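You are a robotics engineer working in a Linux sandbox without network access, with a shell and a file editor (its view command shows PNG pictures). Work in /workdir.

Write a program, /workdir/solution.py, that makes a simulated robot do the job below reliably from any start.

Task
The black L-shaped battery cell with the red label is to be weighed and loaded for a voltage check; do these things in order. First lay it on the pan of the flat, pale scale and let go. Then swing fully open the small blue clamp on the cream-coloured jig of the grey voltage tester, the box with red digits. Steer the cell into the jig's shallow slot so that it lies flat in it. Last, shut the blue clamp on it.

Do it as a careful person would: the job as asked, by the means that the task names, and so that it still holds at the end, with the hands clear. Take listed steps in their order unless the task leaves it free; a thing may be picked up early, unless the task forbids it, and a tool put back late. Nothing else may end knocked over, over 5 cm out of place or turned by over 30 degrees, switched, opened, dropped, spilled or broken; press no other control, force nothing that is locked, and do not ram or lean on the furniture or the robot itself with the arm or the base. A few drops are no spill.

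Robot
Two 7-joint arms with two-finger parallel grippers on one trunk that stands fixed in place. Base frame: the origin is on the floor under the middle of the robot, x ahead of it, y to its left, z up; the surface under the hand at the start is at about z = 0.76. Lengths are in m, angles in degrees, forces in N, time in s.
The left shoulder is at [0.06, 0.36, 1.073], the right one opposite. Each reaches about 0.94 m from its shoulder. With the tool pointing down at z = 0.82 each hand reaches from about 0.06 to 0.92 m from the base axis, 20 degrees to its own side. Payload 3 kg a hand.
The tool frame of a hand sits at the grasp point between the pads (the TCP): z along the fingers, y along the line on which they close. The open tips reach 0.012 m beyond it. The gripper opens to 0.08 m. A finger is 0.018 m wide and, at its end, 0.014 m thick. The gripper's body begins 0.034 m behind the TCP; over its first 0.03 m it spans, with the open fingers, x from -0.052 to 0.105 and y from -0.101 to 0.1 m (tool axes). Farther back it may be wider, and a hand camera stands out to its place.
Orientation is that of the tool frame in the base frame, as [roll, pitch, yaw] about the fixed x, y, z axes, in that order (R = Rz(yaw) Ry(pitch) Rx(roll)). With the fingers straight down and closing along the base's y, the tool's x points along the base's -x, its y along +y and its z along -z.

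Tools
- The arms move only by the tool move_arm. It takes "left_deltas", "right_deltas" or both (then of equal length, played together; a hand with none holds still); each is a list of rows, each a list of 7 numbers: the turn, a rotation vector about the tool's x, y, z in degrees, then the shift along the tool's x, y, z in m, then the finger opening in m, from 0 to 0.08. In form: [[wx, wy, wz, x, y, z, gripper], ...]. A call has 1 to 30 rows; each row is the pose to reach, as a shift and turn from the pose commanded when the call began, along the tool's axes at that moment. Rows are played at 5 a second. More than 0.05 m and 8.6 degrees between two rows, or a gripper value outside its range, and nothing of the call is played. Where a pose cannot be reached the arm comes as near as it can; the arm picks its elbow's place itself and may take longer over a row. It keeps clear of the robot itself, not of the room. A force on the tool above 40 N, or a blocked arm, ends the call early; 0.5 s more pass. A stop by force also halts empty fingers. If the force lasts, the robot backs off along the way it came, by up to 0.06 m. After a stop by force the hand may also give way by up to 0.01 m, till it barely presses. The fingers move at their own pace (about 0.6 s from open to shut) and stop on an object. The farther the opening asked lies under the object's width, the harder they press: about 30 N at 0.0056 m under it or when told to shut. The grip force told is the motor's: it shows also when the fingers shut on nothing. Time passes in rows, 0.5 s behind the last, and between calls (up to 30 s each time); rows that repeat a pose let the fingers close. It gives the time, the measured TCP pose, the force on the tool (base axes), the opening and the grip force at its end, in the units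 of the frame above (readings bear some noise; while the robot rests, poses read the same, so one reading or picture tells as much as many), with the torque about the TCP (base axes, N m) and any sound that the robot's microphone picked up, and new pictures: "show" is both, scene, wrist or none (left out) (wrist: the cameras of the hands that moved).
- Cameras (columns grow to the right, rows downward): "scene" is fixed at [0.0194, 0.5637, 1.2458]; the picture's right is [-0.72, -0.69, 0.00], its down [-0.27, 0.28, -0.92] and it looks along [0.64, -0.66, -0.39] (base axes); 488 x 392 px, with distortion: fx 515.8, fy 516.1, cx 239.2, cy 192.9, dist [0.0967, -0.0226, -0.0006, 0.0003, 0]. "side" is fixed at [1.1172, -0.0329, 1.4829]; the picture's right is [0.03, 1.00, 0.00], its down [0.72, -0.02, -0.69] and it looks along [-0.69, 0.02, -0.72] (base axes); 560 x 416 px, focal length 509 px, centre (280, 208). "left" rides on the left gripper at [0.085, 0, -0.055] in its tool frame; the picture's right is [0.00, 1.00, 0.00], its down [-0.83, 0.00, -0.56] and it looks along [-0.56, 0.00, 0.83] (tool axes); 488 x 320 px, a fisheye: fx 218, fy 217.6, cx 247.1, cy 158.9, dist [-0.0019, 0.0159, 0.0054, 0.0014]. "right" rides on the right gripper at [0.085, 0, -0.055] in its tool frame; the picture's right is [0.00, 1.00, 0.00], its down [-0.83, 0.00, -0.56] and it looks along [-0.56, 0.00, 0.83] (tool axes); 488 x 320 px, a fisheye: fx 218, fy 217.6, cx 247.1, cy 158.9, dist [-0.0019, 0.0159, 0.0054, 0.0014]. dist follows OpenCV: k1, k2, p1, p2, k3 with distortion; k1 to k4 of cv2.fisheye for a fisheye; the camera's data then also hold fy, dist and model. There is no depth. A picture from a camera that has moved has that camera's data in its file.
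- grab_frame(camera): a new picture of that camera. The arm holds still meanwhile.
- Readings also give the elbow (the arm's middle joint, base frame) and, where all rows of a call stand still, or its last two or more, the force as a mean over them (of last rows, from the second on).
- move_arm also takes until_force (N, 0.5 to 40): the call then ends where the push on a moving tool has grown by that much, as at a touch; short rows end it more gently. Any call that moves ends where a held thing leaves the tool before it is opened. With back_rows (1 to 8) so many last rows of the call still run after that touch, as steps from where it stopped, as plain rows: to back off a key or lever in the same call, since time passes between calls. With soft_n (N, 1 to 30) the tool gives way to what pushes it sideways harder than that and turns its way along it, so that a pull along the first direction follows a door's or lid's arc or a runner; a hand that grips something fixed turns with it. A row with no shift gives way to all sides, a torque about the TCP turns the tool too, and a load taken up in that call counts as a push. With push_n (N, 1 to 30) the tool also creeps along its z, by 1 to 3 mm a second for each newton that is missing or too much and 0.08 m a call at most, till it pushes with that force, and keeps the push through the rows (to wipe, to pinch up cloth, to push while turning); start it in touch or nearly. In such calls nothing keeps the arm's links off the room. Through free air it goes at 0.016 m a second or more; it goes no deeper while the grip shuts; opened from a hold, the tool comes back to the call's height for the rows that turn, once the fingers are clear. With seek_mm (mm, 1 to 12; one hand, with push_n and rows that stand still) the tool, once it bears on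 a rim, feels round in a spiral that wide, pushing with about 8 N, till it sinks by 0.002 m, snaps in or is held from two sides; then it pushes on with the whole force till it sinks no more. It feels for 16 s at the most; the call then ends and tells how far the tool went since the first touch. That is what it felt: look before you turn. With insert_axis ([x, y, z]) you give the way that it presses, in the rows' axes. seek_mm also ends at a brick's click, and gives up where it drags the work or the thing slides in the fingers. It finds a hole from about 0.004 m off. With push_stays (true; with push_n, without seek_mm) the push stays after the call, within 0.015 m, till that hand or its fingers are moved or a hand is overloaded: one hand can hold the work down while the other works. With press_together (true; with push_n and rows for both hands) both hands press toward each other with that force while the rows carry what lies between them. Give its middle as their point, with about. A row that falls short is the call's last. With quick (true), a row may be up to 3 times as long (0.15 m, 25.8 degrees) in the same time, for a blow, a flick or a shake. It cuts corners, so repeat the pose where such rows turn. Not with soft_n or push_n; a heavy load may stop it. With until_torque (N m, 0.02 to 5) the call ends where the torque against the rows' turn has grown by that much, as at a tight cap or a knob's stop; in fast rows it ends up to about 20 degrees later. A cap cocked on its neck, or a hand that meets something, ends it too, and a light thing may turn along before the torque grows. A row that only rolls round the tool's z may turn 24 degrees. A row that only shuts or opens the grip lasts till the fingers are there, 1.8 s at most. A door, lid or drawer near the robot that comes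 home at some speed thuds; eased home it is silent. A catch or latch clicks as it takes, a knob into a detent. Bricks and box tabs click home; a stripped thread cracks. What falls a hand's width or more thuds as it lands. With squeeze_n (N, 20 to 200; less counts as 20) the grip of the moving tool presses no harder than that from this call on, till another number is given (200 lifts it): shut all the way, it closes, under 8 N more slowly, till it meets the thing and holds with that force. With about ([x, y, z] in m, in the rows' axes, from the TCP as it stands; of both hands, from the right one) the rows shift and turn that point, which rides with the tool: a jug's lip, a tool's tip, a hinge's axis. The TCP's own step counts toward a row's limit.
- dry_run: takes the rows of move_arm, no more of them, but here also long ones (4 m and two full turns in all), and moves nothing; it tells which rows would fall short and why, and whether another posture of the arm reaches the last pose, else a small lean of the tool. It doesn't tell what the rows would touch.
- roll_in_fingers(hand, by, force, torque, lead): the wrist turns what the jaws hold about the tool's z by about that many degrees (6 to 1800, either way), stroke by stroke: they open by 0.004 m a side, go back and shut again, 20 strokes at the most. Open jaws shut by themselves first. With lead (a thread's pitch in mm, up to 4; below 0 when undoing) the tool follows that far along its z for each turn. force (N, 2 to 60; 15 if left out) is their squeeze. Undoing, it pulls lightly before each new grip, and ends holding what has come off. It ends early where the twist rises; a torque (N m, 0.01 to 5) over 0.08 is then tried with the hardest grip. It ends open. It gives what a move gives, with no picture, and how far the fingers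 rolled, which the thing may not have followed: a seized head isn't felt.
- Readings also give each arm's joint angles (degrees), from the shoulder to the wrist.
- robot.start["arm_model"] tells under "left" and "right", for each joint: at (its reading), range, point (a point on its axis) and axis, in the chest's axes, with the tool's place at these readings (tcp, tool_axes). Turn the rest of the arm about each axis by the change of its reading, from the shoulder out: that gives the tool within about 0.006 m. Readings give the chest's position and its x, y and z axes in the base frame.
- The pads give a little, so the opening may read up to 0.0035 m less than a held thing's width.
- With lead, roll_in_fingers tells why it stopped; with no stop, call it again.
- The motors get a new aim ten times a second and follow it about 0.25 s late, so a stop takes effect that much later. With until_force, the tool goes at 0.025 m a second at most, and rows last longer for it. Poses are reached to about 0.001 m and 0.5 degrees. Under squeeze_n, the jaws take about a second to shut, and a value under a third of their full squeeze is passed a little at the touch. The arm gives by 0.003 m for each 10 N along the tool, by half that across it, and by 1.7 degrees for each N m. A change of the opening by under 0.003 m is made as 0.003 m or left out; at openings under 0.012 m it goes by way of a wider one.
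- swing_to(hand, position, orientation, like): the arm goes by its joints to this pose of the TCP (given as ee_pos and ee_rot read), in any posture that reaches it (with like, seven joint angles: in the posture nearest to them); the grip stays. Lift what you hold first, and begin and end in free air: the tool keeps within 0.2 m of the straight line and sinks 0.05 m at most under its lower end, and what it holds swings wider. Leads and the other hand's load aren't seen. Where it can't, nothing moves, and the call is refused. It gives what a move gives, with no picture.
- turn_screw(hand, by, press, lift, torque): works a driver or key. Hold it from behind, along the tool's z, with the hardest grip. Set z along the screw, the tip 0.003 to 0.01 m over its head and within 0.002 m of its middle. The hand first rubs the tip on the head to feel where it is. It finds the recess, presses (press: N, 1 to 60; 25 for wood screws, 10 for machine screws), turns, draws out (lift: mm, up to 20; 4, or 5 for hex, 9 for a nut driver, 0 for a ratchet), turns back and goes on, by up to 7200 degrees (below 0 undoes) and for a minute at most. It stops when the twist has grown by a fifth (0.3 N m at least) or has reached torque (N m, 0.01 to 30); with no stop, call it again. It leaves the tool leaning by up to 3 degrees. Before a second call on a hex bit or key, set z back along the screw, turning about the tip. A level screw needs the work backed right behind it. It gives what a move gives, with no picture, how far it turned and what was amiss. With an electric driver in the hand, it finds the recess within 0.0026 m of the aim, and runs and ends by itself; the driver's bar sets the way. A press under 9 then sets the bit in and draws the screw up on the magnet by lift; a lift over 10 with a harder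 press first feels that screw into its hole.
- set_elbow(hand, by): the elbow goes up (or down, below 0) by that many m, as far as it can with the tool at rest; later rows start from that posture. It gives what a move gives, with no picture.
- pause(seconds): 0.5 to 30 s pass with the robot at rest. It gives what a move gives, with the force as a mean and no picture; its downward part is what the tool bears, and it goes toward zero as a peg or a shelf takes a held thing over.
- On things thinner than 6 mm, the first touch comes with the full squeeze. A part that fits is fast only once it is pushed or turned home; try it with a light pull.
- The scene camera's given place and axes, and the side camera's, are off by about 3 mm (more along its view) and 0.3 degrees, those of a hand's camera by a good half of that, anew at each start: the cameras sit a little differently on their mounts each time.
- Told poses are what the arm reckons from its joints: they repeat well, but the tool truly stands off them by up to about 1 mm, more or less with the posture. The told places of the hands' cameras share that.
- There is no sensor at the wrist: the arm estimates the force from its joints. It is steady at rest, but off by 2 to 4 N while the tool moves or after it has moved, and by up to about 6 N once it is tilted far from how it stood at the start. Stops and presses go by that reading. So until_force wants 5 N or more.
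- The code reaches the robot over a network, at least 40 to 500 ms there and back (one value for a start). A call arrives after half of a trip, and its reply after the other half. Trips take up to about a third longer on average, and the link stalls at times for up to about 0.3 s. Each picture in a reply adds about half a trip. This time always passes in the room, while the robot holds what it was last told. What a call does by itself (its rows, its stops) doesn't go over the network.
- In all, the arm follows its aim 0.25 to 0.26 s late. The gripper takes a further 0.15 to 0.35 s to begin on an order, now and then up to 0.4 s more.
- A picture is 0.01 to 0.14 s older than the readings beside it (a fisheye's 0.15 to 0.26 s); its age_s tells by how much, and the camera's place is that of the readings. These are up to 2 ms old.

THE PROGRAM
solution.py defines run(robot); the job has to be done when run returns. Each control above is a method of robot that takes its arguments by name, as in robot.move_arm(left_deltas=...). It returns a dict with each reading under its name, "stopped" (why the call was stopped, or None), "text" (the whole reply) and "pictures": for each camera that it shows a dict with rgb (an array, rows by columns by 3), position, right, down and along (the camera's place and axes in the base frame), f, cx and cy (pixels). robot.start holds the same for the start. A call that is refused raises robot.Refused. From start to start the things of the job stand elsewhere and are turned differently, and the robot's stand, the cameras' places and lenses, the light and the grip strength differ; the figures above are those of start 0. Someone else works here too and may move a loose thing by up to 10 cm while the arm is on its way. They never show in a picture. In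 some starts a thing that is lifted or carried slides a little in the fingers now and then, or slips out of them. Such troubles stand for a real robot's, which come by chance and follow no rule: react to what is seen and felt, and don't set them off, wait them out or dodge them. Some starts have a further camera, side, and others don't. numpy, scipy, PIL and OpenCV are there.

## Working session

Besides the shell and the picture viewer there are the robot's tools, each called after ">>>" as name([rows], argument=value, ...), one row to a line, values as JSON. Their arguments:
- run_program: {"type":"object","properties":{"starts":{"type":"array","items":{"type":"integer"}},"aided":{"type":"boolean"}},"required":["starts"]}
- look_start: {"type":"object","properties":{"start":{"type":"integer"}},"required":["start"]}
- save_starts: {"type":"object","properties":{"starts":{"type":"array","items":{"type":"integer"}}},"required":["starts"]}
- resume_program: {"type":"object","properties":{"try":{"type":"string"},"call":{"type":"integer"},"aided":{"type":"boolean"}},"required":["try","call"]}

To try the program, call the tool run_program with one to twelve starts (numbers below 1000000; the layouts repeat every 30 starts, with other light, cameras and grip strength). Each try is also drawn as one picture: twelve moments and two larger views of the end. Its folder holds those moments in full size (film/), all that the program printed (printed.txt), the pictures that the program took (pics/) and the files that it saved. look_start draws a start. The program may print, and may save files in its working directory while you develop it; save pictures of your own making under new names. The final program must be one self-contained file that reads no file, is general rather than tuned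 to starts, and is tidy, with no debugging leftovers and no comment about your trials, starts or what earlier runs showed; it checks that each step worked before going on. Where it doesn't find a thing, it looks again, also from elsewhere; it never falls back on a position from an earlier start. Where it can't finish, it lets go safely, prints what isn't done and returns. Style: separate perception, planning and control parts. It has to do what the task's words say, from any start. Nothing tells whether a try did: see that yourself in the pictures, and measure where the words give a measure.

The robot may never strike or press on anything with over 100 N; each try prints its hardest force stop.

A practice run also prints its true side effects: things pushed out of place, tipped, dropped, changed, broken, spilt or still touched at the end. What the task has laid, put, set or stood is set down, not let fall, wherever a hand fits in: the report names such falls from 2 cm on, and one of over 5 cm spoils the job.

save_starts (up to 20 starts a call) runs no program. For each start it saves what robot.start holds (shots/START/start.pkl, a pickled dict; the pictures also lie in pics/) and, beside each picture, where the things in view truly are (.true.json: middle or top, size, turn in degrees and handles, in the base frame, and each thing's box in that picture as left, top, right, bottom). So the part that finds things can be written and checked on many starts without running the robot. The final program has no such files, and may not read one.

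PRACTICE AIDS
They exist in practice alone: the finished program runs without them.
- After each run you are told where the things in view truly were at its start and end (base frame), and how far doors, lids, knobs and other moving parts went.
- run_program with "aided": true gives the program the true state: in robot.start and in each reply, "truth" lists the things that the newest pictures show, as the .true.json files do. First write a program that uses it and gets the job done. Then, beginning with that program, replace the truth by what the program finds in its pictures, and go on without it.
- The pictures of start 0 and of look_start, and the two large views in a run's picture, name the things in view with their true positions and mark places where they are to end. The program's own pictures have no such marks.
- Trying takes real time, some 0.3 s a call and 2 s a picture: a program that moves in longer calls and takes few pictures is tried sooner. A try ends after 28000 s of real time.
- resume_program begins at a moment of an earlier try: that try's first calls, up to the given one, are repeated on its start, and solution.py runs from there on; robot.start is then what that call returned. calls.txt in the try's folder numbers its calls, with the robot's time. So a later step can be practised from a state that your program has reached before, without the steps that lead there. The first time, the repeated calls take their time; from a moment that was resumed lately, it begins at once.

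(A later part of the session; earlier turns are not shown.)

```bash
cd /workdir; cat dev/p1.py
```

```text
"""Weigh the red-labelled battery cell, then clamp it in the voltage tester's jig.

The left hand moves the cell. The right hand works the clamp, and fetches the cell from where
the left can't reach it. Everything is found with the two hand cameras. Poses are in metres
and degrees; the models of the things and the tolerances are written in millimetres.
"""
import contextlib
import itertools
import math
from collections import Counter, namedtuple

import cv2
import numpy as np
from scipy.spatial.transform import Rotation

MM = 0.001
UP = np.array([0.0, 0.0, 1.0])


# ========================================================================================
# Geometry and models
# ========================================================================================

def turn(axes, angles):
    return Rotation.from_euler(axes, angles, degrees=True).as_matrix()


def wrap(angle):
    return (angle + 180.0) % 360.0 - 180.0


class Frame:
    """A rigid pose. Calling it maps points from its own axes into its parent's."""

    def __init__(self, p=(0, 0, 0), R=np.eye(3)):
        self.p, self.R = np.array(p, float), np.array(R, float)

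    @staticmethod
    def level(p, yaw=0.0):
        return Frame(p, turn("z", yaw))

    @staticmethod
    def mm(x, y, z, yaw=0.0):
        return Frame.level(np.array([x, y, z]) * MM, yaw)

    def __call__(self, points):
        return np.asarray(points, float) @ self.R.T + self.p

    def __matmul__(self, other):
        return Frame(self(other.p), self.R @ other.R)

    def inv(self):
        return Frame(-self.R.T @ self.p, self.R.T)

    def raised(self, height):
        return Frame(self.p + UP * height, self.R)

    def at_z(self, z):
        return self.raised(z - self.p[2])

    def levelled(self):
        return Frame.level(self.p, self.yaw)

    def nudged(self, step):
        """Shifted by step[:3] and turned by step[3:], in its own axes."""
        return self @ Frame(step[:3], Rotation.from_rotvec(step[3:], degrees=True).as_matrix())

    @property
    def yaw(self):
        return math.degrees(math.atan2(self.R[1, 0] - self.R[0, 1], self.R[0, 0] + self.R[1, 1]))

    @property
    def tilt(self):
        return math.degrees(math.acos(np.clip(self.R[2, 2], -1, 1)))

    def near(self, other, mm, degrees):
        angle = math.degrees(Rotation.from_matrix(self.R.T @ other.R).magnitude())
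        return np.linalg.norm(other.p - self.p) <= mm * MM and angle <= degrees


def rectangle(x0, x1, y0, y1):
    return np.array([(x0, y0), (x1, y0), (x1, y1), (x0, y1)], float)


def at_height(xy, z):
    xy = np.asarray(xy, float)
    return np.concatenate([xy, np.full(xy.shape[:-1] + (1,), z)], -1)


def box_corners(x0, x1, y0, y1, z0, z1):
    return np.vstack([at_height(rectangle(x0, x1, y0, y1), z) for z in (z0, z1)])


def distance_outside(outline, points):
    """Signed distance of points (..., 2) from an outline: negative inside it."""
    contour = np.asarray(outline, np.float32)
    flat = np.asarray(points, float).reshape(-1, 2)
    distances = [-cv2.pointPolygonTest(contour, tuple(point), True) for point in flat]
    return np.reshape(distances, np.shape(points)[:-1])


BENCH_Z = 0.76
WORK_AREA = np.array([0.55, 0.05])

# Cell axes: origin under the middle of its bounding box, x along the long leg, y to the tabs.
CELL_OUTLINE = np.array([(49, 28), (10.6, 28), (10.6, 5.3), (-49, 5.3), (-49, -30.3),
                         (49, -30.3)])
CELL_LABEL = rectangle(-29.7, 0.2, -21.0, -5.1)
CELL_BOXES = [(-49, 49, -30.3, 5.3, 0, 4), (10.6, 49, 5.3, 42, 0, 4)]

# Scale axes: origin in the middle of its top, x away from its display.
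SCALE_OUTLINE = rectangle(-110, 110, -85, 85)
PAN_OUTLINE = rectangle(-52, 88, -73, 73)
TARE_BUTTON = rectangle(-95, -77, -64, -46)
SCALE_HEIGHT = 18

# Jig axes: origin in the middle of the slot's floor, x toward the tester box.
JIG_OUTLINE = rectangle(-51.4, 98.2, -70.7, 71.3)
JIG_HEIGHT = 17.6
SLOT_PLAY = 1.5
FENCE_HEIGHT = 4

# Clamp axes: origin on the hinge, turning about y; those of the jig when it is shut.
CLAMP_HINGE = Frame.mm(73, -31, 14)
CLAMP_PLATE = (-42, 5, -19, 19, -2, 3)
CLAMP_PAD = (-40, -23, -19, 19, -14, -4)
CLAMP_KNOB = (-44, -28, -8, 8, 15, 30)
CLAMP_OPEN = 62

# Hand axes: the tool's, turned over so that a hand that points down has z up.
TOOL_TO_HAND = np.diag([-1.0, 1.0, -1.0])
FINGERTIP = 12
HAND_FOOTPRINT = [rectangle(-20, 20, -102, 102), rectangle(-105, 55, -25, 25),
                  rectangle(-45, 45, -45, 45)]


def lowest_corner(cell):
    return cell(at_height(CELL_OUTLINE, 0) * MM)[:, 2].min()


def clamp_frame(jig, angle):
    return jig @ CLAMP_HINGE @ Frame(R=turn("y", angle))


def hand_boxes(opening):
    """What the hand's camera sees of the hand, as boxes (x0, x1, y0, y1, z0, z1)."""
    half = opening / MM / 2
    boxes = [(-19, 60, -105, 105, 33, 50)]
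    for inner, outer, low, high in ((0, 14, -FINGERTIP, 4), (9, 22, 2, 12), (16, 29, 10, 34)):
        boxes += [(-9, 9, half + inner, half + outer, low, high),
                  (-9, 9, -half - outer, -half - inner, low, high)]
    return boxes


# ========================================================================================
# Perception
# ========================================================================================

class View:
    """A picture of a hand's fisheye camera, with the pose of that hand."""

    FIELD = math.radians(60)

    def __init__(self, picture, hand, opening, mount_error=(0, 0, 0)):
        self.rgb = picture["rgb"].astype(np.float32)
        self.hand, self.opening = hand, opening
        self.blinds = [(hand, hand_boxes(opening))]
        u, _, vt = np.linalg.svd(np.array([picture[k] for k in ("right", "down", "along")]))
        self.axes = u @ vt
        self.eye = np.array(picture["position"]) + hand.R @ np.asarray(mount_error, float)
        self.focal = np.array([picture["f"], picture.get("fy", picture["f"])])
        self.centre = np.array([picture["cx"], picture["cy"]])
        self.lens = np.r_[np.array(picture["dist"], float)[3::-1], 1.0]

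    def project(self, points):
        q = (points - self.eye) @ self.axes.T
        radius = np.hypot(q[..., 0], q[..., 1]) + 1e-12
        angle = np.arctan2(radius, q[..., 2])
        stretch = angle * np.polyval(self.lens, angle ** 2) / radius
        return q[..., :2] * stretch[..., None] * self.focal + self.centre

    def colours(self, pixels):
        pixels = pixels.astype(np.float32)
        return cv2.remap(self.rgb, pixels[..., 0], pixels[..., 1], cv2.INTER_CUBIC,
                         borderMode=cv2.BORDER_REPLICATE).clip(0, 255)

    def sees(self, points, margin=1.5):
        """Which points lie in the picture and not behind the hand or what it holds."""
        pixels = self.project(points)
        seen = ((pixels > 3) & (pixels < np.array(self.rgb.shape[1::-1]) - 4)).all(-1)
        seen &= np.linalg.norm((pixels - self.centre) / self.focal, axis=-1) < self.FIELD
        for frame, boxes in self.blinds:
            eye = frame.inv()(self.eye) / MM
            rays = frame.inv()(points) / MM - eye + 1e-9
            for box in boxes:
                a = (np.array(box[0::2]) - margin - eye) / rays
                b = (np.array(box[1::2]) + margin - eye) / rays
                seen &= np.minimum(a, b).max(-1) > np.maximum(a, b).min(-1).clip(None, 1)
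        return seen


def ramp(value, zero, one):
    return np.clip((value - zero) / (one - zero), 0, 1)


def colour_classes(rgb):
    """How well each pixel agrees with each colour word, from 0 to 1."""
    r, g, b = np.moveaxis(rgb, -1, 0)
    total, brightness = r + g + b + 30, rgb.mean(-1)
    mat = ramp((np.minimum(g - r, g - b)) / total, 0.015, 0.05)
    red = ramp((r - g) / total, 0.05, 0.12) * ramp((g - b) / total, 0.10, 0.06)
    grey = (1 - mat) * ramp((rgb.max(-1) - rgb.min(-1)) / total, 0.17, 0.11)
    dark, pale = grey * ramp(brightness, 140, 105), grey * ramp(brightness, 95, 140)
    return {"mat": mat, "red": red, "dark": dark, "pale": pale, "grey": grey,
            "blue": ramp((b - r) / total, 0.14, 0.22), "not dark": 1 - dark, "not pale": 1 - pale}


class TopView:
    """A view laid out on a level grid: rows run along the base's x, columns along its y."""

    def __init__(self, view, centre, half_size, pitch):
        steps = np.arange(-half_size, half_size, pitch)
        self.points = at_height(np.stack(np.meshgrid(steps, steps, indexing="ij"), -1), 0) + centre
        self.seen = view.sees(self.points).astype(np.float32)
        self.classes = colour_classes(view.colours(view.project(self.points)))


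class Pattern:
    """A thing's colours from above, for finding it roughly at any place and turn.

    A zone is (colour, outline, inner, outer, full): the band between two distances from the
    outline, and the share of it in that colour that earns the full score.
    """

    def __init__(self, zones, pitch, yaws):
        self.pitch, self.yaws = pitch * MM, yaws
        size = math.ceil(max(np.hypot(*z[1].T).max() + max(z[3], 0) for z in zones) / pitch)
        steps = np.arange(-size, size + 1) * pitch
        grid = np.stack(np.meshgrid(steps, steps, indexing="ij"), -1)
        self.size, self.zones = size, []
        for colour, outline, inner, outer, full in zones:
            distance = distance_outside(outline, grid)
            band = ((distance > inner) & (distance < outer)).astype(np.float32)
            self.zones.append((colour, band / band.sum(), full))

    def best_match(self, view, centre, radius, in_sight):
        """The best score (0 to 1) and level pose within a square round `centre`.

        A zone loses score when less than the share `in_sight` of it can be seen.
        """
        top = TopView(view, centre, radius + self.size * self.pitch, self.pitch)
        layers = [np.dstack([top.classes[colour] * top.seen, top.seen]).astype(np.float32)
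                  for colour, _, _ in self.zones]
        best = (0.0, None)
        for yaw in self.yaws:
            spin = cv2.getRotationMatrix2D((self.size, self.size), float(yaw), 1)
            score = np.ones(top.seen.shape, np.float32)
            for layer, (_, band, full) in zip(layers, self.zones):
                sums = cv2.filter2D(layer, -1, cv2.warpAffine(band, spin, band.shape),
                                    borderType=cv2.BORDER_CONSTANT)
                score *= np.clip(sums[..., 0] / np.maximum(sums[..., 1], in_sight) / full, 0, 1)
            peak = np.unravel_index(score.argmax(), score.shape)
            if score[peak] > best[0]:
                best = (float(score[peak]), Frame.level(top.points[peak], yaw))
        return best


class Edges:
    """Points along a thing's straight edges, for fitting its exact pose.

    A segment is (start, end, out, wall, tint). The colour mix `tint` falls across the edge in
    the direction `out`. Where the wall under an edge faces the camera, its foot is what shows;
    where it doesn't, the rim may also show as a fall in blue.
    """

    def __init__(self, segments, spacing, inset):
        rows = []
        for start, end, out, wall, tint in segments:
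            length = np.linalg.norm(end - start)
            along = (end - start) / length
            for s in np.linspace(inset, length - inset, max(2, round(length / spacing))):
                rows.append(((start + along * s) * MM, along, out, wall * MM, tint))
        self.points, self.along, self.out, self.wall, self.tint = map(np.array, zip(*rows))

    @staticmethod
    def of_outline(corners, z, wall, tint, closed=True):
        """The segments of a level outline whose corners run anticlockwise."""
        corners = at_height(corners, z)
        pairs = list(zip(corners, np.roll(corners, -1, 0)))[:None if closed else -1]
        return [(a, b, np.cross(b - a, UP) / np.linalg.norm(b - a), wall, tint) for a, b in pairs]

    def search(self, view, pose, reach, gamma):
        """Each point with its normal in the picture, the edge's offset on it and its contrast."""
        facing = ((pose.inv()(view.eye) - self.points) * self.out).sum(1) > 0
        points = self.points - np.outer(self.wall * facing, UP)
        pixels = view.project(pose(points))
        along = view.project(pose(points + self.along * MM)) - pixels
        out = view.project(pose(points + self.out * MM)) - pixels
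        span = float(np.clip(reach * np.median(np.linalg.norm(along, axis=1)), 2.0, 25.0))
        along /= np.linalg.norm(along, axis=1, keepdims=True)
        normal = along[:, ::-1] * (1, -1)
        normal *= np.sign((normal * out).sum(1))[:, None]

        steps = np.arange(-math.ceil(span) - 3, math.ceil(span) + 3.1, 0.5)
        line = pixels[:, None] + normal[:, None] * steps[:, None]
        levels = np.mean([view.colours(line + along[:, None] * side) for side in (-1.2, 0, 1.2)], 0)
        rim = (self.wall > 0) & ~facing
        mean = levels.mean((1, 2), keepdims=True) + 10
        levels = mean / gamma * (levels / mean) ** gamma
        profiles = ((levels * self.tint[:, None]).sum(-1), levels[..., 2] * rim[:, None])
        fall = np.max([-np.gradient(cv2.GaussianBlur(profile, (9, 1), 1.4), 0.5, axis=1)
                       for profile in profiles], 0)
        peaks = (fall >= np.roll(fall, 1, 1)) & (fall >= np.roll(fall, -1, 1))
        nearness = np.exp(-0.5 * (steps / span) ** 2) * (abs(steps) <= span)
        merit = peaks * np.sqrt(fall.clip(0)) * nearness
        rows, best = np.arange(len(points)), merit.argmax(1).clip(1, len(steps) - 2)
        before, peak, after = (fall[rows, best + k] for k in (-1, 0, 1))
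        shift = (after - before) / np.maximum(2 * peak - before - after, 1e-6)
        return points, normal, steps[best] + 0.25 * shift.clip(-1, 1), peak * (merit.max(1) > 0)

    def fit(self, view, guess, slack, reach, sees=None):
        """The support (share of visible points that lie on an edge) and the fitted pose.

        `slack` tells how far the guess may be off (3 x mm, 3 x degrees, in its own axes), and
        `reach` how far from it the edges are first sought.
        """
        scale = np.array(slack, float) * (MM, MM, MM, 1, 1, 1)
        state, support = np.zeros(6), 0.0
        for width, gamma in [(reach * k, 0.6) for k in (1, 1, 0.6, 0.3)] + [(0.8, 2.2)] * 2:
            pose = guess.nudged(state * scale)
            points, normal, offset, contrast = self.search(view, pose, width, gamma)
            visible = (sees or view.sees)(pose(points))
            if visible.mean() < 0.25:
                return 0.0, guess
            pixels = view.project(pose(points))
            slopes = np.stack([((view.project(guess.nudged((state + d) * scale)(points)) - pixels)
                                * normal).sum(1) for d in np.eye(6) * 0.01], 1) / 0.01
            trust, change = visible * ramp(contrast, 0, 3), np.zeros(6)
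            for tolerance in np.geomspace(max(1.0, 2 * np.median(abs(offset[visible]))), 0.6, 6):
                weight = trust / (1 + ((offset - slopes @ change) / tolerance) ** 2)
                change = np.linalg.solve(slopes.T @ (slopes * weight[:, None]) + np.eye(6),
                                         slopes.T @ (weight * offset) - state)
            state += change
            support = np.mean(((abs(offset - slopes @ change) < 1.2) & (contrast > 1.2))[visible])
        return float(support), guess.nudged(state * scale)


WHITE, RED = (0.33, 0.33, 0.33), (1.0, 0.0, 0.0)
DEEP_RED, NOT_GREEN = (1.0, -0.2, -0.2), (0.5, -1.6, 0.65)
INSIDE = -math.inf

# `slack` and `reach` are those of Edges.fit.
Thing = namedtuple("Thing", "pattern edges slack reach")


def cell_edges(runs, label_weight=1):
    """The edges of the label and of these runs of the cell's outline."""
    rims = [Edges.of_outline(run, 2.9, 2.9, NOT_GREEN, closed=False) for run in runs]
    label = Edges.of_outline(CELL_LABEL, 3.6, 0, DEEP_RED)
    return Edges(sum(rims, label * label_weight), 2.5, 2.5)


CELL = Thing(
    Pattern([("red", CELL_LABEL, INSIDE, 0, 0.8),
             ("dark", CELL_OUTLINE, INSIDE, -2, 0.85),
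             ("not dark", CELL_OUTLINE, 2.5, 10, 1)], 3.5, range(0, 360, 8)),
    cell_edges([np.roll(CELL_OUTLINE, -1, 0)]),
    slack=(6, 6, 0.5, 0.3, 0.3, 5), reach=5)
LOOSE_CELL = CELL._replace(slack=(6, 6, 8, 5, 5, 5))

# In the fingers the cell's outline is partly lost in its shadow, in the slot along the fences.
HELD_CELL = CELL._replace(edges=cell_edges([np.roll(CELL_OUTLINE, -1, 0)], 3))
SEATED_CELL = CELL._replace(edges=cell_edges([CELL_OUTLINE[1:4], [(-25, -30.3), (25, -30.3)]]),
                            slack=(6, 6, 2, 2, 2, 5))

SCALE = Thing(
    Pattern([("pale", SCALE_OUTLINE, INSIDE, -4, 0.7),
             ("grey", SCALE_OUTLINE, INSIDE, -3, 1),
             ("mat", SCALE_OUTLINE, 3, 14, 0.9)], 5, range(-90, 90, 5)),
    Edges(Edges.of_outline(rectangle(-108.5, 108.5, -83.5, 83.5), 0, 0, RED), 6, 22),
    slack=(10, 10, 1, 0.3, 0.3, 5), reach=10)

JIG = Thing(
    Pattern([("pale", JIG_OUTLINE, INSIDE, -3, 0.9),
             ("not pale", JIG_OUTLINE, 4, 18, 1),
             ("blue", rectangle(30, 105, -60, -4), INSIDE, 0, 0.08)], 5, range(0, 360, 6)),
    Edges(Edges.of_outline(np.roll(JIG_OUTLINE, 2, 0), 0, JIG_HEIGHT, RED, closed=False)
          + Edges.of_outline([(JIG_OUTLINE[2, 0], 0), *np.roll(JIG_OUTLINE, 2, 0)], 0, 0, RED,
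                             closed=False), 4, 3),
    slack=(10, 10, 4, 0.5, 0.5, 5), reach=10)

MIN_SUPPORT, GOOD_SUPPORT = 0.65, 0.9


def strongest(fits):
    return max(fits, key=lambda fit: fit[0], default=(0.0, None))


def find(thing, views, height, centre=WORK_AREA, radius=0.45):
    """The level pose of a thing so many mm over the bench, from the best view of it, or None."""
    middle, fits = at_height(centre[:2], BENCH_Z + height * MM), []
    for view in views:
        score, rough = thing.pattern.best_match(view, middle, radius, 0.85)
        if score > 0.5:
            support, pose = thing.edges.fit(view, rough, thing.slack, thing.reach)
            fits.append((score * support, pose))
    merit, pose = strongest(fits)
    return pose.levelled() if merit > 0.35 else None


def find_cell(views, scale, jig, **area):
    """The cell's pose on the station that it shows over, else on the bench, or None."""
    cell = find(CELL, views, SCALE_HEIGHT, **area)
    for station, outline in ((scale, SCALE_OUTLINE), (jig, JIG_OUTLINE)):
        if cell and distance_outside(outline, station.inv()(cell.p)[:2] / MM) < 0:
            return cell
    return find(CELL, views, 0, **area)


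def fit_round(thing, view, guess):
    """The support and pose of the best of the fits begun at a guess and close round it."""
    steps = np.diag([3 * MM, 3 * MM, 0, 0, 0, 4])[[0, 1, 5]]
    return strongest(thing.edges.fit(view, guess.nudged(step), thing.slack, thing.reach)
                     for step in [np.zeros(6), *steps, *-steps])


def fit_near(thing, view, guess):
    """The support and pose of the best fit within a hand's width of a guess."""
    best = fit_round(thing, view, guess)
    if best[0] < GOOD_SUPPORT:
        score, rough = thing.pattern.best_match(view, guess.p, 0.12, 0.45)
        if score > 0.2:
            best = strongest([best, fit_round(thing, view, rough)])
    return strongest([best, fit_round(thing, view, best[1])])


def track(thing, view, guess):
    """The exact pose of a thing that is expected at `guess` or near it, or None."""
    support, pose = fit_near(thing, view, guess)
    return pose if support > MIN_SUPPORT else None


def fit_leaning_cell(view, guess, flat):
    """The support and pose of a cell that has its lowest corner on the bench."""
    between = flat.at_z(BENCH_Z + SCALE_HEIGHT / 2 * MM)
    leans = [between.nudged([0, 0, 0, x, y, 0]) for x, y in ((16, 0), (-16, 0), (0, 12), (0, -12))]
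    support, pose = strongest([fit_near(LOOSE_CELL, view, start) for start in (guess, between)]
                              + [fit_round(LOOSE_CELL, view, start) for start in leans])
    sight = pose.p - view.eye
    return support, Frame(pose.p + sight * (BENCH_Z - lowest_corner(pose)) / sight[2], pose.R)


def track_lying_cell(view, guess):
    """As `track`, for a cell that lies flat on the bench or a station, unless it clearly leans."""
    levels = [guess.levelled().at_z(BENCH_Z + height * MM) for height in (0, SCALE_HEIGHT)]
    support, flat = strongest(fit_near(CELL, view, level) for level in levels)
    if support < GOOD_SUPPORT:
        better, leaning = fit_leaning_cell(view, guess, flat)
        if better > max(support, MIN_SUPPORT) + 0.07 and leaning.tilt > 9:
            return leaning
    return flat.levelled() if support > MIN_SUPPORT else None


def track_held_cell(view, held):
    """As `track`, for a cell in the fingers, where it can shift and pivot between the pads."""
    thing = HELD_CELL._replace(slack=(6, 6, 2, *(0.1 + 4 * abs(held.R[1, :2])), 5))
    pivots = [Frame(-UP * FINGERTIP * MM, turn("y", pitch)) for pitch in (-8, -4, 0, 4, 8)]
    guesses = [held] + [pivot @ held.levelled().at_z(0) for pivot in pivots]
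    _, best = strongest(fit_round(thing, view, view.hand @ guess) for guess in guesses)
    pose = track(thing, view, best)
    return pose if pose and np.linalg.norm(pose.p - view.hand.p) < 0.07 else None


def measure_clamp(view, jig):
    """The clamp's angle: the one at which its drawn blue plate best covers the blue seen."""
    def paint(canvas, angle, box, value):
        pixels = view.project(clamp_frame(jig, angle)(box_corners(*box) * MM))
        hull = cv2.convexHull(np.round(pixels * 16).astype(np.int32))
        cv2.fillConvexPoly(canvas, hull, value, cv2.LINE_AA, 4)

    angles = np.arange(-4, CLAMP_OPEN + 8)
    sweep = np.zeros(view.rgb.shape[:2], np.uint8)
    for angle in angles:
        paint(sweep, angle, CLAMP_PLATE, 255)
    region = cv2.dilate(sweep, np.ones((7, 7), np.uint8)) > 0
    blue = colour_classes(view.rgb[region])["blue"]
    scores = []
    for angle in angles:
        canvas = np.zeros_like(sweep)
        above = clamp_frame(jig, angle).inv()(view.eye)[2] > 0
        paint(canvas, angle, CLAMP_PLATE, 255)
        paint(canvas, angle, CLAMP_KNOB if above else CLAMP_PAD, 0)
        drawn = canvas[region] / 255
        scores.append(drawn @ blue / math.sqrt((drawn @ drawn) * (blue @ blue) + 1e-9))
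    return float(angles[np.argmax(scores)]) if max(scores) > 0.5 else None


def measure_mount(view):
    """How far the camera sits off its told place, from the seams between pads and fingers."""
    segments = []
    for side in (-1, 1):
        apex = np.array([-9, side * (view.opening / MM / 2 + 9.4), 4.3])
        segments += [(apex, apex + way, (0, -side, 0), 0, WHITE)
                     for way in ((0, 0, -14), (17, 0, 0))]
    seams, fits = Edges(segments, 1.2, 2), []
    for along, across in itertools.product((-7, -3.5, 0, 3.5, 7), (-3, 0, 3)):
        support, seen = seams.fit(view, view.hand @ Frame.mm(along, across, -along),
                                  (5, 5, 5, 0.01, 0.01, 0.01), 4,
                                  sees=lambda points: np.ones(len(points), bool))
        if support > GOOD_SUPPORT:
            *_, contrast = seams.search(view, seen, 0.8, 2.2)
            fits.append((np.percentile(contrast, 25), -(view.hand.inv() @ seen).p))
    return strongest(fits)[1]


def measure_mat(views, pitch):
    """A grid of points on the bench, and which of them some view shows as bare mat."""
    tops = [TopView(view, at_height(WORK_AREA, BENCH_Z), 0.6, pitch) for view in views]
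    mat = np.any([top.classes["mat"] * top.seen > 0.5 for top in tops], 0).astype(np.uint8)
    for cleaning in (cv2.MORPH_CLOSE, cv2.MORPH_OPEN):
        mat = cv2.morphologyEx(mat, cleaning, np.ones((3, 3), np.uint8))
    return tops[0].points, mat > 0
```

```bash
cd /workdir; cat dev/p2.py; cat dev/dbg.py dev/near.py dev/build.sh
```

```text
# ========================================================================================
# Planning
# ========================================================================================

# The hand's pose in cell axes. Only the first grip suits the slot: it puts the fingers in the
# gap between the fences and the hand's body beside the open clamp.
GRIPS = [Frame.mm(-9.5, -12.5, FINGERTIP, 0), Frame.mm(-9.5, -12.5, FINGERTIP, 180),
         Frame.mm(29.8, 18, FINGERTIP, 90), Frame.mm(29.8, 18, FINGERTIP, -90)]
SLOT_GRIP = GRIPS[0]
CELL_OPENING = 0.046

# How near to its shoulder and how far from it, seen from above, a hand reaches the bench.
INNER_REACH, OUTER_REACH = 0.335, 0.84

# The cell's pose in the axes of the scale and of the jig.
ON_PAN = Frame.mm(18, 0, 0, -90)
IN_SLOT = Frame.mm(0, 0, 0, -90)

KNOB_GRIP = np.array([-36, 0, 27]) * MM
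KNOB_OPENING = 0.04
CLAMP_OVERSHOOT = 4
CLAMP_TOLERANCE = 5


class BenchMap:
    """Where the hand's body finds room, and where the left hand can turn the cell freely."""

    PITCH = 4 * MM

    def __init__(self, views, cell, scale, jig, wrist):
        self.points, mat = measure_mat(views, self.PITCH)
        mat |= self.covered_by([(cell, rectangle(-49, 49, -31, 42))], 12)
        ahead = np.zeros_like(mat)
        ahead[:np.argmax(mat.sum(1) * self.PITCH > 0.2) + 2] = True
        stations = [(scale, SCALE_OUTLINE), (jig, JIG_OUTLINE)]
        docks = [(place @ SLOT_GRIP, outline) for place in (scale @ ON_PAN, jig @ IN_SLOT)
                 for outline in HAND_FOOTPRINT]
        passable = mat | ahead | self.covered_by(stations + docks, 16)
        self.clearance = self.room(passable) - self.room(~passable)
        self.openness = np.min([self.room(passable) - 0.14, self.room(mat) - 0.085,
                                wrist.distance(self.points) - INNER_REACH - 0.01], 0)

    def pixels(self, points):
        return np.round((points - self.points[0, 0])[..., :2] / self.PITCH).astype(np.int32)

    def covered_by(self, shapes, margin):
        mask = np.zeros(self.points.shape[:2], np.uint8)
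        for frame, outline in shapes:
            cv2.fillPoly(mask, [self.pixels(frame(at_height(outline, 0) * MM))[:, ::-1].copy()], 1)
        return self.room(mask == 0) <= margin * MM

    def room(self, free):
        return cv2.distanceTransform(free.astype(np.uint8), cv2.DIST_L2, 5) * self.PITCH

    def hand_clearance(self, hand):
        """Millimetres from the hand's body to the nearest thing that may be tall; < 0 inside."""
        footprint = self.covered_by([(hand, outline) for outline in HAND_FOOTPRINT], 0)
        return self.clearance[footprint].min() / MM

    def open_spot(self, point):
        """The nearest place on the mat where the hand can turn all the way round."""
        spots = self.points[self.openness >= min(0, self.openness.max())]
        return spots[np.linalg.norm((spots - point)[:, :2], axis=1).argmin()]


def finger_clearance(hand, scale, jig):
    """Millimetres from the open fingers to the tare button, or to a station that stands higher."""
    half = CELL_OPENING / MM / 2
    sides = [side * y for side in (-1, 1) for y in (half - 5, half + 6, half + 17)]
    tips = hand(np.array([(x, y, -FINGERTIP) for x in (-9, 0, 9) for y in sides]) * MM)
    gaps = []
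    for station, outline, under in ((scale, TARE_BUTTON, math.inf), (scale, SCALE_OUTLINE, -8),
                                    (jig, JIG_OUTLINE, -8)):
        points = station.inv()(tips) / MM
        gaps += list(distance_outside(outline, points[:, :2])[points[:, 2] < under])
    return min(gaps)


def hand_at(cell, grip, height=0):
    """The hand's pose for a grip, or so many mm short of it; as upright as the cell allows."""
    tips = cell @ grip @ Frame.mm(0, 0, -FINGERTIP)
    across = tips.R[:, 1]
    ahead = np.cross(across, UP) / np.linalg.norm(np.cross(across, UP))
    upright = Frame(tips.p, np.column_stack([ahead, across, np.cross(ahead, across)]))
    return upright @ Frame.mm(0, 0, FINGERTIP + height)


def choose_grasp(cell, bench, scale, jig, wrists, failures):
    """The side and grip to use: the left and the slot's, unless reach or room is against it."""
    def cost(grasp):
        side, grip = grasp
        wrist, hand = wrists[side], hand_at(cell, grip)
        distance, twist = wrist.distance(hand.p), abs(wrist.twist(hand))
        return (1.5 * (side != "left") + (grip is not SLOT_GRIP) + 0.7 * failures[grasp]
                + (hand.tilt / 8) ** 2
                + max(0, INNER_REACH - distance, distance - OUTER_REACH) / (10 * MM)
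                + max(0, twist - 100) / 100 + max(0, twist - wrist.limit)
                + max(0, 10 - bench.hand_clearance(hand)) / 4
                + max(0, 5 - finger_clearance(hand, scale, jig)) / 2)
    return min(itertools.product(wrists, GRIPS), key=cost)


def grip_suits_slot(held):
    """Whether a cell at this pose in the hand can be put into the slot."""
    error = (held @ SLOT_GRIP).inv()
    return (abs(error.p / MM) < (3.5, 5, 4)).all() and abs(error.yaw) < 5 and error.tilt < 6


def hand_for(place, held):
    """The hand's pose that brings the held cell to a level place.

    In any grip but the slot's the hand stays upright, and the cell's lowest corner counts.
    """
    hand = place @ held.inv()
    if grip_suits_slot(held):
        return hand
    cell = hand.levelled() @ held
    return Frame.level(hand.p + place.p - cell.at_z(lowest_corner(cell)).p, hand.yaw)


def regrip_pose(spot, held, giver, taker):
    """How to lay the cell at a spot to suit the wrist that holds it and the one that takes it."""
    for_giver = giver.middle_yaw(spot) + held.yaw
    for_taker = taker.middle_yaw(spot) - SLOT_GRIP.yaw
    return Frame.level(spot, for_taker + wrap(for_giver - for_taker) / 2)


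def carry_route(start, goal, bench, z):
    """Level poses of the cell: out to open mat, turning there, along it, and in to the goal."""
    route = [start.levelled()]
    if not route[0].at_z(z).near(goal.at_z(z), 30, 10):
        first, last = bench.open_spot(start.p), bench.open_spot(goal.p)
        stages = np.linspace(first, last, 2 + int(np.linalg.norm(last - first) / 0.1))
        route.append(Frame.level(first, start.yaw))
        route += [Frame.level(bench.open_spot(point), goal.yaw) for point in stages[1:]]
    return [pose.at_z(z) for pose in route + [goal]]


def knob_hand(jig, angle):
    return Frame.level(clamp_frame(jig, angle)(KNOB_GRIP), jig.yaw)


def lies_on_pan(cell, scale):
    corners = (scale.inv() @ cell)(at_height(CELL_OUTLINE, 0) * MM) / MM
    return distance_outside(PAN_OUTLINE, corners[:, :2]).max() < 0 and abs(corners[:, 2]).max() < 6


def lies_in_slot(cell, jig):
    """Whether every corner of the cell is in its place, and lower than the slot's fences."""
    corners = at_height(CELL_OUTLINE, 0) * MM
    errors = abs((jig.inv() @ cell)(corners) - IN_SLOT(corners)) / MM
    return errors[:, :2].max() < SLOT_PLAY + 0.7 and errors[:, 2].max() < FENCE_HEIGHT - 1


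class Wrist:
    """The last joint's range, as a twist of the hand against its bearing from the shoulder."""

    def __init__(self, model, chest, hand):
        self.shoulder = np.array(chest) + model["point"][0]
        self.senses = np.sign(np.array(model["axis"])[:, 2])
        low, high = model["range"][-1]
        self.centre, self.limit = (low + high) / 2, (high - low) / 2 - 18
        to_middle = (self.centre - model["at"][-1]) * self.senses[-1]
        self.middle = hand.yaw - self.bearing(hand.p) + to_middle

    def distance(self, points):
        return np.linalg.norm((points - self.shoulder)[..., :2], axis=-1)

    def bearing(self, point):
        return math.degrees(math.atan2(*(point - self.shoulder)[1::-1]))

    def middle_yaw(self, point):
        return self.bearing(point) + self.middle

    def twist(self, hand):
        return wrap(hand.yaw - self.middle_yaw(hand.p))

    def plain_posture(self, hand, joints):
        """Roughly the joint angles that hold the hand here with the elbow in line with it."""
        _, lift, swivel, elbow, _, bend, _ = joints
        return [self.bearing(hand.p) * self.senses[0], lift * math.cos(math.radians(swivel)), 0,
                elbow, 0, bend, self.centre + self.twist(hand) * self.senses[-1]]

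    def path(self, start, goal, step):
        """Poses along a straight line, turning the way that stays inside the range."""
        yaws = [self.middle_yaw(pose.p) + self.twist(pose) for pose in (start, goal)]
        leans = [Rotation.from_matrix(turn("z", -pose.yaw) @ pose.R).as_rotvec(degrees=True)
                 for pose in (start, goal)]
        turning = abs(yaws[1] - yaws[0]) + np.linalg.norm(leans[1] - leans[0])
        count = max(1, math.ceil(np.linalg.norm(goal.p - start.p) / step), math.ceil(turning / 7))
        stages = [np.linspace(*ends, count + 1)[1:] for ends in ((start.p, goal.p), yaws, leans)]
        return [Frame.level(p, yaw).nudged(np.r_[0, 0, 0, lean]) for p, yaw, lean in zip(*stages)]


# ---- development wrapper ----
import pickle as _pk, time as _time
np.set_printoptions(precision=1, suppress=True, linewidth=220)
_LOG = open('log.txt', 'w'); _VIEWS = []; _T = {}
def _log(*a): print(*a, file=_LOG, flush=True)
def _f(p):
    if not isinstance(p, Frame): return p
    return f"[{p.p[0]*1e3:.1f} {p.p[1]*1e3:.1f} {p.p[2]*1e3:.1f} y{p.yaw:.1f} t{p.tilt:.1f}]"
class _Rec:
    def __init__(s, r): s.r = r; s.start = r.start; s.Refused = r.Refused; s.n = 0
    def note(s, r):
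        for t in r.get('truth', []): _T[t['name']] = t
    def move_arm(s, **k):
        r = s.r.move_arm(**k); s.n += 1; s.note(r); sd = 'left' if 'left_deltas' in k else 'right'; rows = k[sd+'_deltas']
        if k.get('show'): return s.seen(r, sd)
        extra = [l for l in r['text'].split('\n') if not l.startswith(('t:', 'left_', 'right_', 'chest', 'left joints', 'right joints', 'stopped in', 'stops so'))]
        _log(f"   #{s.n} t{r['t']:.1f} {sd[0]} n{len(rows)} g{rows[0][6]}", {a: b for a, b in k.items() if 'deltas' not in a} or '', np.array(r[sd+'_ee_pos'])*1e3, np.array(r[sd+'_ee_rot']), 'F', np.array(r[sd+'_wrist_force']), 'op', r[sd+'_opening'], r[sd+'_grasp_force'], 'q', np.array(r[sd+'_joint angles']).round().astype(int), (r['stopped'] or '').replace('the force on the tool','F').replace('stopped in ','')[:44], extra or '')
        return r
    def swing_to(s, **k):
        r = s.r.swing_to(**k); s.n += 1; sd = k['hand']
        _log(f"   #{s.n} t{r['t']:.1f} {sd[0]} SWING", np.array(k['like']).round(), np.array(r[sd+'_ee_pos'])*1e3, 'q', np.array(r[sd+'_joint angles']).round().astype(int), r['stopped'] or '')
        return r
    def seen(s, r, camera):
        p = r['pictures'][camera]
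        H = Frame(r[camera+'_ee_pos'], turn('xyz', r[camera+'_ee_rot']) @ TOOL_TO_HAND)
        _VIEWS.append((s.n, camera, p, H.p, H.R, r[camera+'_opening'], dict(_T)))
        _log(f"   #{s.n} look {camera} v{len(_VIEWS)-1}", _f(H), *[f"TRUE {t['centre']} y{t['yaw']} t{t['tilt']}" for t in r.get('truth', []) if t['name'] == 'red-flagged battery cell'])
        return r
_NAMES = {id(CELL): 'cell', id(SCALE): 'scale', id(JIG): 'jig', id(LOOSE_CELL): 'loose', id(SEATED_CELL): 'seated'}
def _wrap(owner, name, pre=False):
    fn = owner[name] if isinstance(owner, dict) else getattr(owner, name)
    def g(*a, **k):
        if pre: _log('>', name)
        t = _time.process_time(); r = fn(*a, **k)
        _log('<', name, *[_NAMES.get(id(x)) or ('held' if isinstance(x, Thing) else _f(x)) for x in a if isinstance(x, (Frame, Thing, float, int))], '->', _f(r) if not isinstance(r, (View, tuple, np.ndarray)) else (r*1e3 if isinstance(r, np.ndarray) else 'view'), f'({_time.process_time()-t:.1f}s)')
        return r
    if isinstance(owner, dict): owner[name] = g
    else: setattr(owner, name, g)
for _n in ('find', 'find_cell', 'track', 'track_lying_cell', 'measure_clamp', 'measure_mount', 'track_held_cell', 'lies_on_pan', 'lies_in_slot'): _wrap(globals(), _n)
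for _n in ('survey', 'pick', 'give_back', 'put_aside', 'try_weighing', 'try_loading', 'line_up', 'swing_clamp', 'find_cell_again', 'withdraw'): _wrap(Job, _n, True)
_wrap(Job, 'lower')
_cg = choose_grasp
def choose_grasp(*a):
    r = _cg(*a); _log('< choose_grip', _f(a[0]), '->', ('R' if r[0] == 'right' else '') + str(GRIPS.index(r[1]))); return r
_run = run
def run(robot):
    try: _run(_Rec(robot))
    finally: _pk.dump(_VIEWS, open('views.pkl', 'wb'))

# ---- harness: leave the cell at awkward places, then fetch it ----
def _near(job, spots):
    job.survey()
    for x, y, yaw in spots:
        if job.held is None: job.fetch()
        job.put_aside()
        saved = dict(job.failures)
        if y > 0:
            for g in GRIPS: job.failures['left', g] = 20
        while not job.pick(): pass
        job.failures.clear()
        place = Frame.level((x, y, BENCH_Z), yaw)
        if job.carry(place) and job.lower(place) is not None: job.release(); job.cell = place
        else: job.give_back()
        _log('== PLACED', x, y, yaw)
        job.carrier.rise(); job.carrier.park(); job.cell = None
        job.survey(); job.fetch()
        _log('== FETCHED', _f(job.held))
    job.withdraw()
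def run(robot):
    r = _Rec(robot); job = Job(r)
    try: _near(job, [(0.32, 0.35, -20), (0.31, 0.28, 120), (0.36, 0.22, 60), (0.33, -0.27, 150)])
    except Failure as e: print('failed', e)
    finally: _pk.dump(_VIEWS, open('views.pkl', 'wb'))
#!/bin/bash
# usage: build.sh [extra files...]
cd /workdir; cat dev/p1.py dev/p2.py dev/p3.py > dev/sol.py; cat dev/sol.py "$@" > solution.py; python3 -c "import ast;ast.parse(open('solution.py').read())"; wc -l dev/sol.py
```

```bash
cd /workdir; cat dev/p3.py
```

```text
# ========================================================================================
# Control
# ========================================================================================

TRIES, CLAMP_TRIES = 20, 6
TRAVEL_Z = BENCH_Z + 0.24
SWING_Z = TRAVEL_Z + 0.06
CARRY_Z = BENCH_Z + (JIG_HEIGHT + FENCE_HEIGHT + 10) * MM
WIDE = 0.08

# Viewpoints (x, y, z, pitch) of the left hand, mirrored for the right, round by round.
VIEWPOINTS = [[(0.45, 0.20, 1.08, 20), (0.48, 0.20, 1.08, -3)],
              [(0.40, 0.35, 1.08, 20), (0.58, 0.32, 1.05, 0), (0.58, 0.14, 1.05, 0)]]
PARK = (0.36, 0.62, 1.10, 0)

# Viewpoints of the right hand, in jig axes.
JIG_VIEWPOINTS = [Frame.mm(-10, -20, 100), Frame.mm(0, -31, 130)]


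class Failure(Exception):
    """A step that could not be done."""


class Arm:
    """One arm with its hand and camera. Moves are reckoned from the measured pose."""

    ROWS = 24

    def __init__(self, robot, side):
        self.robot, self.side = robot, side
        self.read(robot.start)
        self.grip = min(self.opening, WIDE)
        self.wrist = Wrist(robot.start["arm_model"][side], robot.start["chest position"], self.pose)
        self.mount_errors = []

    def read(self, reply):
        self.pose = Frame(reply[f"{self.side}_ee_pos"],
                          turn("xyz", reply[f"{self.side}_ee_rot"]) @ TOOL_TO_HAND)
        self.opening = reply[f"{self.side}_opening"]
        self.squeeze = reply[f"{self.side}_grasp_force"]
        self.joints = reply[f"{self.side}_joint angles"]
        self.pictures = reply.get("pictures")

    def send(self, rows, **options):
        """Play rows of turn and shift. True unless something stopped them."""
        rows = [[*map(float, row), self.grip] for row in rows]
        reply = self.robot.move_arm(**{f"{self.side}_deltas": rows}, **options)
        self.read(reply)
        return not reply["stopped"]

    def follow(self, poses, **options):
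        for first in range(0, len(poses), self.ROWS):
            steps = [self.pose.inv() @ pose for pose in poses[first:first + self.ROWS]]
            rows = [np.r_[TOOL_TO_HAND @ Rotation.from_matrix(step.R).as_rotvec(degrees=True),
                          TOOL_TO_HAND @ step.p] for step in steps]
            if not self.send(rows, **options):
                return False
        return True

    def move(self, goal, step=0.04):
        """Go straight to a pose. True if the hand got there."""
        for _ in range(3):
            if not self.follow(self.wrist.path(self.pose, goal, step) + [goal]):
                return False
            if self.pose.near(goal, 1.5, 1):
                return True
        return self.pose.near(goal, 5, 3)

    def rise(self, z=TRAVEL_Z):
        return self.pose.p[2] > z - MM or self.move(self.pose.at_z(z))

    def settle_elbow(self):
        """Undo the sideways drift that the elbow gathers on the hand's round trips."""
        if abs(self.joints[2]) > 20 and self.rise(SWING_Z):
            angles = Rotation.from_matrix(self.pose.R @ TOOL_TO_HAND).as_euler("xyz", degrees=True)
            like = [float(angle) for angle in self.wrist.plain_posture(self.pose, self.joints)]
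            with contextlib.suppress(self.robot.Refused):
                self.read(self.robot.swing_to(hand=self.side, position=self.pose.p.tolist(),
                                              orientation=angles.tolist(), like=like))

    def travel(self, goal):
        """Take the empty hand to a pose, by way of a height that clears the bench's things."""
        if not self.pose.at_z(goal.p[2]).near(goal, 25, 12):
            if not (self.rise() and self.move(goal.at_z(max(goal.p[2], TRAVEL_Z)))):
                return False
            self.settle_elbow()
        return self.pose.near(goal, 1, 1) or self.move(goal)

    def go_to_viewpoint(self, x, y, z, pitch):
        self.grip = WIDE
        return self.travel(Frame((x, y if self.side == "left" else -y, z), turn("y", pitch)))

    def park(self):
        return self.go_to_viewpoint(*PARK)

    def feel_toward(self, goal):
        """Creep toward a pose, slowest at the end. True if the hand touched something."""
        back = self.pose.p - goal.p
        close = Frame(goal.p + back * 10 * MM / max(np.linalg.norm(back), 10 * MM), goal.R)
        path = self.wrist.path(self.pose, close, 2.5 * MM) + self.wrist.path(close, goal, 1 * MM)
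        return not self.follow(path, until_force=6)

    def set_fingers(self, opening, **options):
        """Open or shut the fingers on the spot; again if a jolt halts them."""
        self.grip = opening
        return any(self.send([np.zeros(6)] * 5, **options) for _ in range(3))

    def look(self):
        """A new view. Each one with wide-open fingers also refines the camera's place."""
        self.send([np.zeros(6)], show="wrist")
        shot = (self.pictures[self.side], self.pose, self.opening)
        error = measure_mount(View(*shot)) if self.opening > 0.07 else None
        if error is not None:
            self.mount_errors.append(error)
        return View(*shot, np.median(self.mount_errors or [(0, 0, 0)], 0))

    def look_from(self, viewpoints):
        views = []
        for viewpoint in viewpoints:
            self.go_to_viewpoint(*viewpoint)
            views.append(self.look())
        return views


class Job:
    """The steps of the job, and what is known of the things."""

    def __init__(self, robot):
        self.left, self.right = Arm(robot, "left"), Arm(robot, "right")
        self.cell = self.scale = self.jig = self.bench = None
        self.carrier = self.left            # the arm that moves the cell
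        self.held = None                    # the cell's pose in its hand
        self.failures = Counter()           # by side and grip

    # --- Looking ---

    def survey(self):
        """Find the cell, the scale and the jig from above, and map the room round them."""
        views = []
        for viewpoints in VIEWPOINTS:
            self.left.park()
            views += self.right.look_from(viewpoints)
            self.right.park()
            views += self.left.look_from(viewpoints)
            scale, jig = find(SCALE, views, SCALE_HEIGHT), find(JIG, views, JIG_HEIGHT)
            cell = scale and jig and find_cell(views, scale, jig)
            if cell:
                self.cell, self.scale, self.jig = cell, scale, jig
                self.bench = BenchMap(views, cell, scale, jig, self.left.wrist)
                return
        raise Failure("found no " + ("scale" if not scale else "jig" if not jig else "cell"))

    def find_cell_again(self):
        """Look for the cell from above the hand's place, then all over the bench."""
        self.carrier.grip = WIDE
        self.carrier.move(self.carrier.pose.levelled().at_z(TRAVEL_Z))
        self.cell = find_cell([self.carrier.look()], self.scale, self.jig,
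                              centre=self.carrier.pose.p, radius=0.25)
        if not self.cell:
            self.survey()

    def look_at_held_cell(self):
        """Measure the cell in the fingers. Gives the view, or None if the cell is gone.

        In any grip but the slot's the fingers may hide it; their own readings must do then.
        """
        view = self.carrier.look()
        if not self.holding():
            return None
        cell = track_held_cell(view, self.held)
        if cell:
            self.held = view.hand.inv() @ cell
        elif grip_suits_slot(self.held):
            return None
        view.blinds.append((view.hand @ self.held, CELL_BOXES))
        return view

    def holding(self):
        return self.held is not None and self.carrier.opening > 0.02 and self.carrier.squeeze > 5

    # --- Moving the cell ---

    def move_cell(self, place, step=0.04):
        return self.carrier.move(hand_for(place, self.held), step) and self.holding()

    def approach(self, grip):
        """Bring the open fingers just over the cell. False if it isn't where it was thought."""
        self.carrier.grip = CELL_OPENING
        for height in (80, 26):
            if not self.carrier.travel(hand_at(self.cell, grip, height)):
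                return False
            expected, self.cell = self.cell, track_lying_cell(self.carrier.look(), self.cell)
            if not self.cell or not self.cell.near(expected, 14, 9):
                return False
        return self.carrier.move(hand_at(self.cell, grip, 24))

    def pick(self):
        """One try at lifting the cell. True if it is in the fingers afterwards."""
        if not self.cell:
            self.find_cell_again()
        wrists = {arm.side: arm.wrist for arm in (self.left, self.right)}
        side, grip = choose_grasp(self.cell, self.bench, self.scale, self.jig, wrists,
                                  self.failures)
        self.carrier, idle = (self.left, self.right) if side == "left" else (self.right, self.left)
        idle.park()
        if not self.approach(grip):
            self.failures[side, grip] += 0.4
            return False
        self.carrier.feel_toward(hand_at(self.cell, grip, -5))
        if self.carrier.pose.p[2] < hand_at(self.cell, grip, 6).p[2]:
            self.carrier.move(self.carrier.pose @ Frame.mm(0, 0, 0.3))
            self.carrier.set_fingers(0.0, squeeze_n=25)
            self.held = self.carrier.pose.inv() @ self.cell
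        if not self.holding():
            self.failures[side, grip] += 1
            return self.give_back()
        if self.move_cell(self.cell.levelled().at_z(CARRY_Z), 0.015) and self.look_at_held_cell():
            return True
        self.failures[side, grip] += 0.4
        return self.give_back()

    def give_back(self):
        """Set down whatever is in the fingers and rise; the cell must then be found anew."""
        if self.held is not None:
            self.carrier.set_fingers(0.0)
        if self.holding():
            self.carrier.feel_toward(self.carrier.pose.at_z(BENCH_Z + (FINGERTIP - 5) * MM))
        self.release()
        self.cell = None
        return False

    def release(self):
        """Open the fingers and rise to where the cell shows as a whole."""
        self.carrier.set_fingers(CELL_OPENING)
        self.held = None
        self.carrier.move(self.carrier.pose.raised(0.07), 0.025)

    def carry(self, goal):
        """Take the held cell to above a place. Gives the view from there, or None if it's lost."""
        for place in carry_route(self.carrier.pose @ self.held, goal, self.bench, CARRY_Z):
            if not (self.carrier.pose.near(hand_for(place, self.held), 4, 3) or self.move_cell(place)):
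                return None
        return self.look_at_held_cell()

    def lower(self, place):
        """Lower the held cell to a place. Gives the mm it stopped above it, or None if lost."""
        hand = hand_for(place, self.held)
        if self.carrier.feel_toward(hand.raised(-6 * MM)) and self.holding():
            return (self.carrier.pose.p[2] - hand.p[2]) / MM
        return None

    def put_aside(self):
        """Lay the held cell on open mat, turned to suit the slot's grip. False if it's lost."""
        spot = self.bench.open_spot(self.carrier.pose.p)
        place = regrip_pose(spot, self.held, self.carrier.wrist, self.left.wrist)
        if not self.carry(place) or self.lower(place) is None:
            return self.give_back()
        self.release()
        self.cell = place
        self.failures.clear()
        return True

    def start_over(self):
        """Lay the cell aside and survey the bench anew, or let go if the cell is lost."""
        if not self.holding():
            self.give_back()
        elif self.put_aside():
            self.survey()
        return False

    def fetch(self):
        """Get the cell into the left hand, in the grip that suits the slot."""
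        for _ in range(TRIES):
            if self.held is None and not self.pick():
                continue
            if self.carrier is self.left and grip_suits_slot(self.held):
                self.failures.clear()
                return
            self.put_aside()
        raise Failure("could not get hold of the cell")

    # --- Weighing ---

    def try_weighing(self):
        self.fetch()
        view = self.carry(self.scale @ ON_PAN)
        scale = view and track(SCALE, view, self.scale)
        if not scale:
            return self.start_over()
        self.scale = scale.levelled()
        place = self.scale @ ON_PAN
        if not (self.left.pose @ self.held).at_z(place.p[2]).near(place, 8, 5):
            return False
        if self.lower(place) is None:
            return self.give_back()
        self.release()
        view = self.left.look()
        self.cell, scale = track_lying_cell(view, place), track(SCALE, view, self.scale)
        return bool(self.cell and scale) and lies_on_pan(self.cell, scale)

    def weigh(self):
        if not any(self.try_weighing() for _ in range(TRIES)):
            raise Failure("the cell did not come to lie on the pan")
        self.left.rise()

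    # --- The clamp ---

    def inspect_jig(self):
        """Look at the jig with the right hand. Gives the view and the clamp's angle."""
        for surveyed in (False, True):
            if surveyed:
                self.survey()
            for offset in JIG_VIEWPOINTS:
                self.right.grip = WIDE
                self.right.travel(self.jig @ offset)
                view = self.right.look()
                jig = track(JIG, view, self.jig)
                if jig:
                    self.jig = jig.levelled()
                    angle = measure_clamp(view, jig)
                    if angle is not None:
                        return view, angle
        raise Failure("could not make out the clamp")

    def swing_clamp(self, start, end):
        """Take the knob between the fingers and lead it along its arc."""
        start = np.clip(start, 0, CLAMP_OPEN)
        knob = knob_hand(self.jig, start)
        self.right.grip = KNOB_OPENING
        if self.right.move(knob.raised(0.045)) and self.right.move(knob.raised(0.022)):
            if not self.right.feel_toward(knob):
                self.right.set_fingers(0.0, squeeze_n=20)
                if 0.012 < self.right.opening < 0.024:
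                    beyond = end + math.copysign(CLAMP_OVERSHOOT, end - start)
                    self.right.follow([knob_hand(self.jig, angle)
                                       for angle in np.linspace(start, beyond, 13)[1:]])
                self.right.set_fingers(KNOB_OPENING)
        self.right.move(self.right.pose.at_z(self.jig.p[2] + 0.11), 0.025)

    def open_clamp(self):
        for _ in range(CLAMP_TRIES):
            _, angle = self.inspect_jig()
            if angle >= CLAMP_OPEN - CLAMP_TOLERANCE:
                self.right.park()
                return
            self.swing_clamp(angle, CLAMP_OPEN)
        raise Failure("the clamp did not open fully")

    def shut_clamp(self):
        """Shut the clamp. If the cell has left the slot meanwhile, load it anew."""
        for _ in range(CLAMP_TRIES):
            view, angle = self.inspect_jig()
            self.cell = track(SEATED_CELL, view, self.jig @ IN_SLOT)
            if not self.cell:
                self.survey()
                _, angle = self.inspect_jig()
            if not self.cell.near(self.jig @ IN_SLOT, 5, 4):
                self.open_clamp()
                self.load()
            elif angle > CLAMP_TOLERANCE:
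                self.swing_clamp(angle, 0)
            else:
                return
        raise Failure("the clamp did not shut on the cell")

    # --- Loading ---

    def line_up(self):
        """Steer the held cell over the slot, both seen in one picture. True once it is there."""
        for looks_left in range(7, -1, -1):
            view = self.look_at_held_cell()
            jig = view and track(JIG, view, self.jig)
            if not jig:
                return False
            self.jig = jig.levelled()
            hover = (self.jig @ IN_SLOT).raised((FENCE_HEIGHT + 3) * MM)
            cell = view.hand @ self.held
            slack = 0.5 if looks_left > 2 else 0.9
            from_above = cell.levelled().at_z(hover.p[2])
            if cell.near(hover, 1.5, 1.5) and from_above.near(hover, slack, slack):
                return True
            if not self.move_cell(hover, 0.01):
                return False
        return False

    def lower_into_slot(self):
        """Line the held cell up and lower it. True once it has gone down between the fences."""
        for _ in range(3):
            if not (self.carry(self.jig @ IN_SLOT) and self.line_up()):
                return False
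            height = self.lower(self.jig @ IN_SLOT)
            if height is not None and height < FENCE_HEIGHT / 2:
                return True
        return False

    def try_loading(self):
        self.fetch()
        if not self.lower_into_slot():
            return self.start_over()
        self.release()
        view = self.left.look()
        self.cell, jig = track(SEATED_CELL, view, self.jig @ IN_SLOT), track(JIG, view, self.jig)
        return bool(self.cell and jig) and lies_in_slot(self.cell, jig)

    def load(self):
        if not any(self.try_loading() for _ in range(TRIES)):
            raise Failure("the cell did not come to lie flat in the slot")
        self.left.park()

    # --- Ending ---

    def withdraw(self):
        """Let go of everything and take both hands clear."""
        if self.holding():
            self.put_aside()
        if self.right.grip == 0.0:
            self.right.set_fingers(KNOB_OPENING)
        for arm in (self.right, self.left):
            arm.rise()
            arm.park()


def run(robot):
    job = Job(robot)
    steps = [("find the cell, the scale and the jig", job.survey),
             ("lay the cell on the scale", job.weigh),
             ("open the clamp", job.open_clamp),
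             ("lay the cell in the slot", job.load),
             ("shut the clamp on the cell", job.shut_clamp)]
    try:
        while steps:
            steps[0][1]()
            print("Done:", steps.pop(0)[0])
    except (Failure, robot.Refused) as trouble:
        print(f"Stopped: {trouble}. Not done:", "; ".join(name for name, _ in steps))
    job.withdraw()
```

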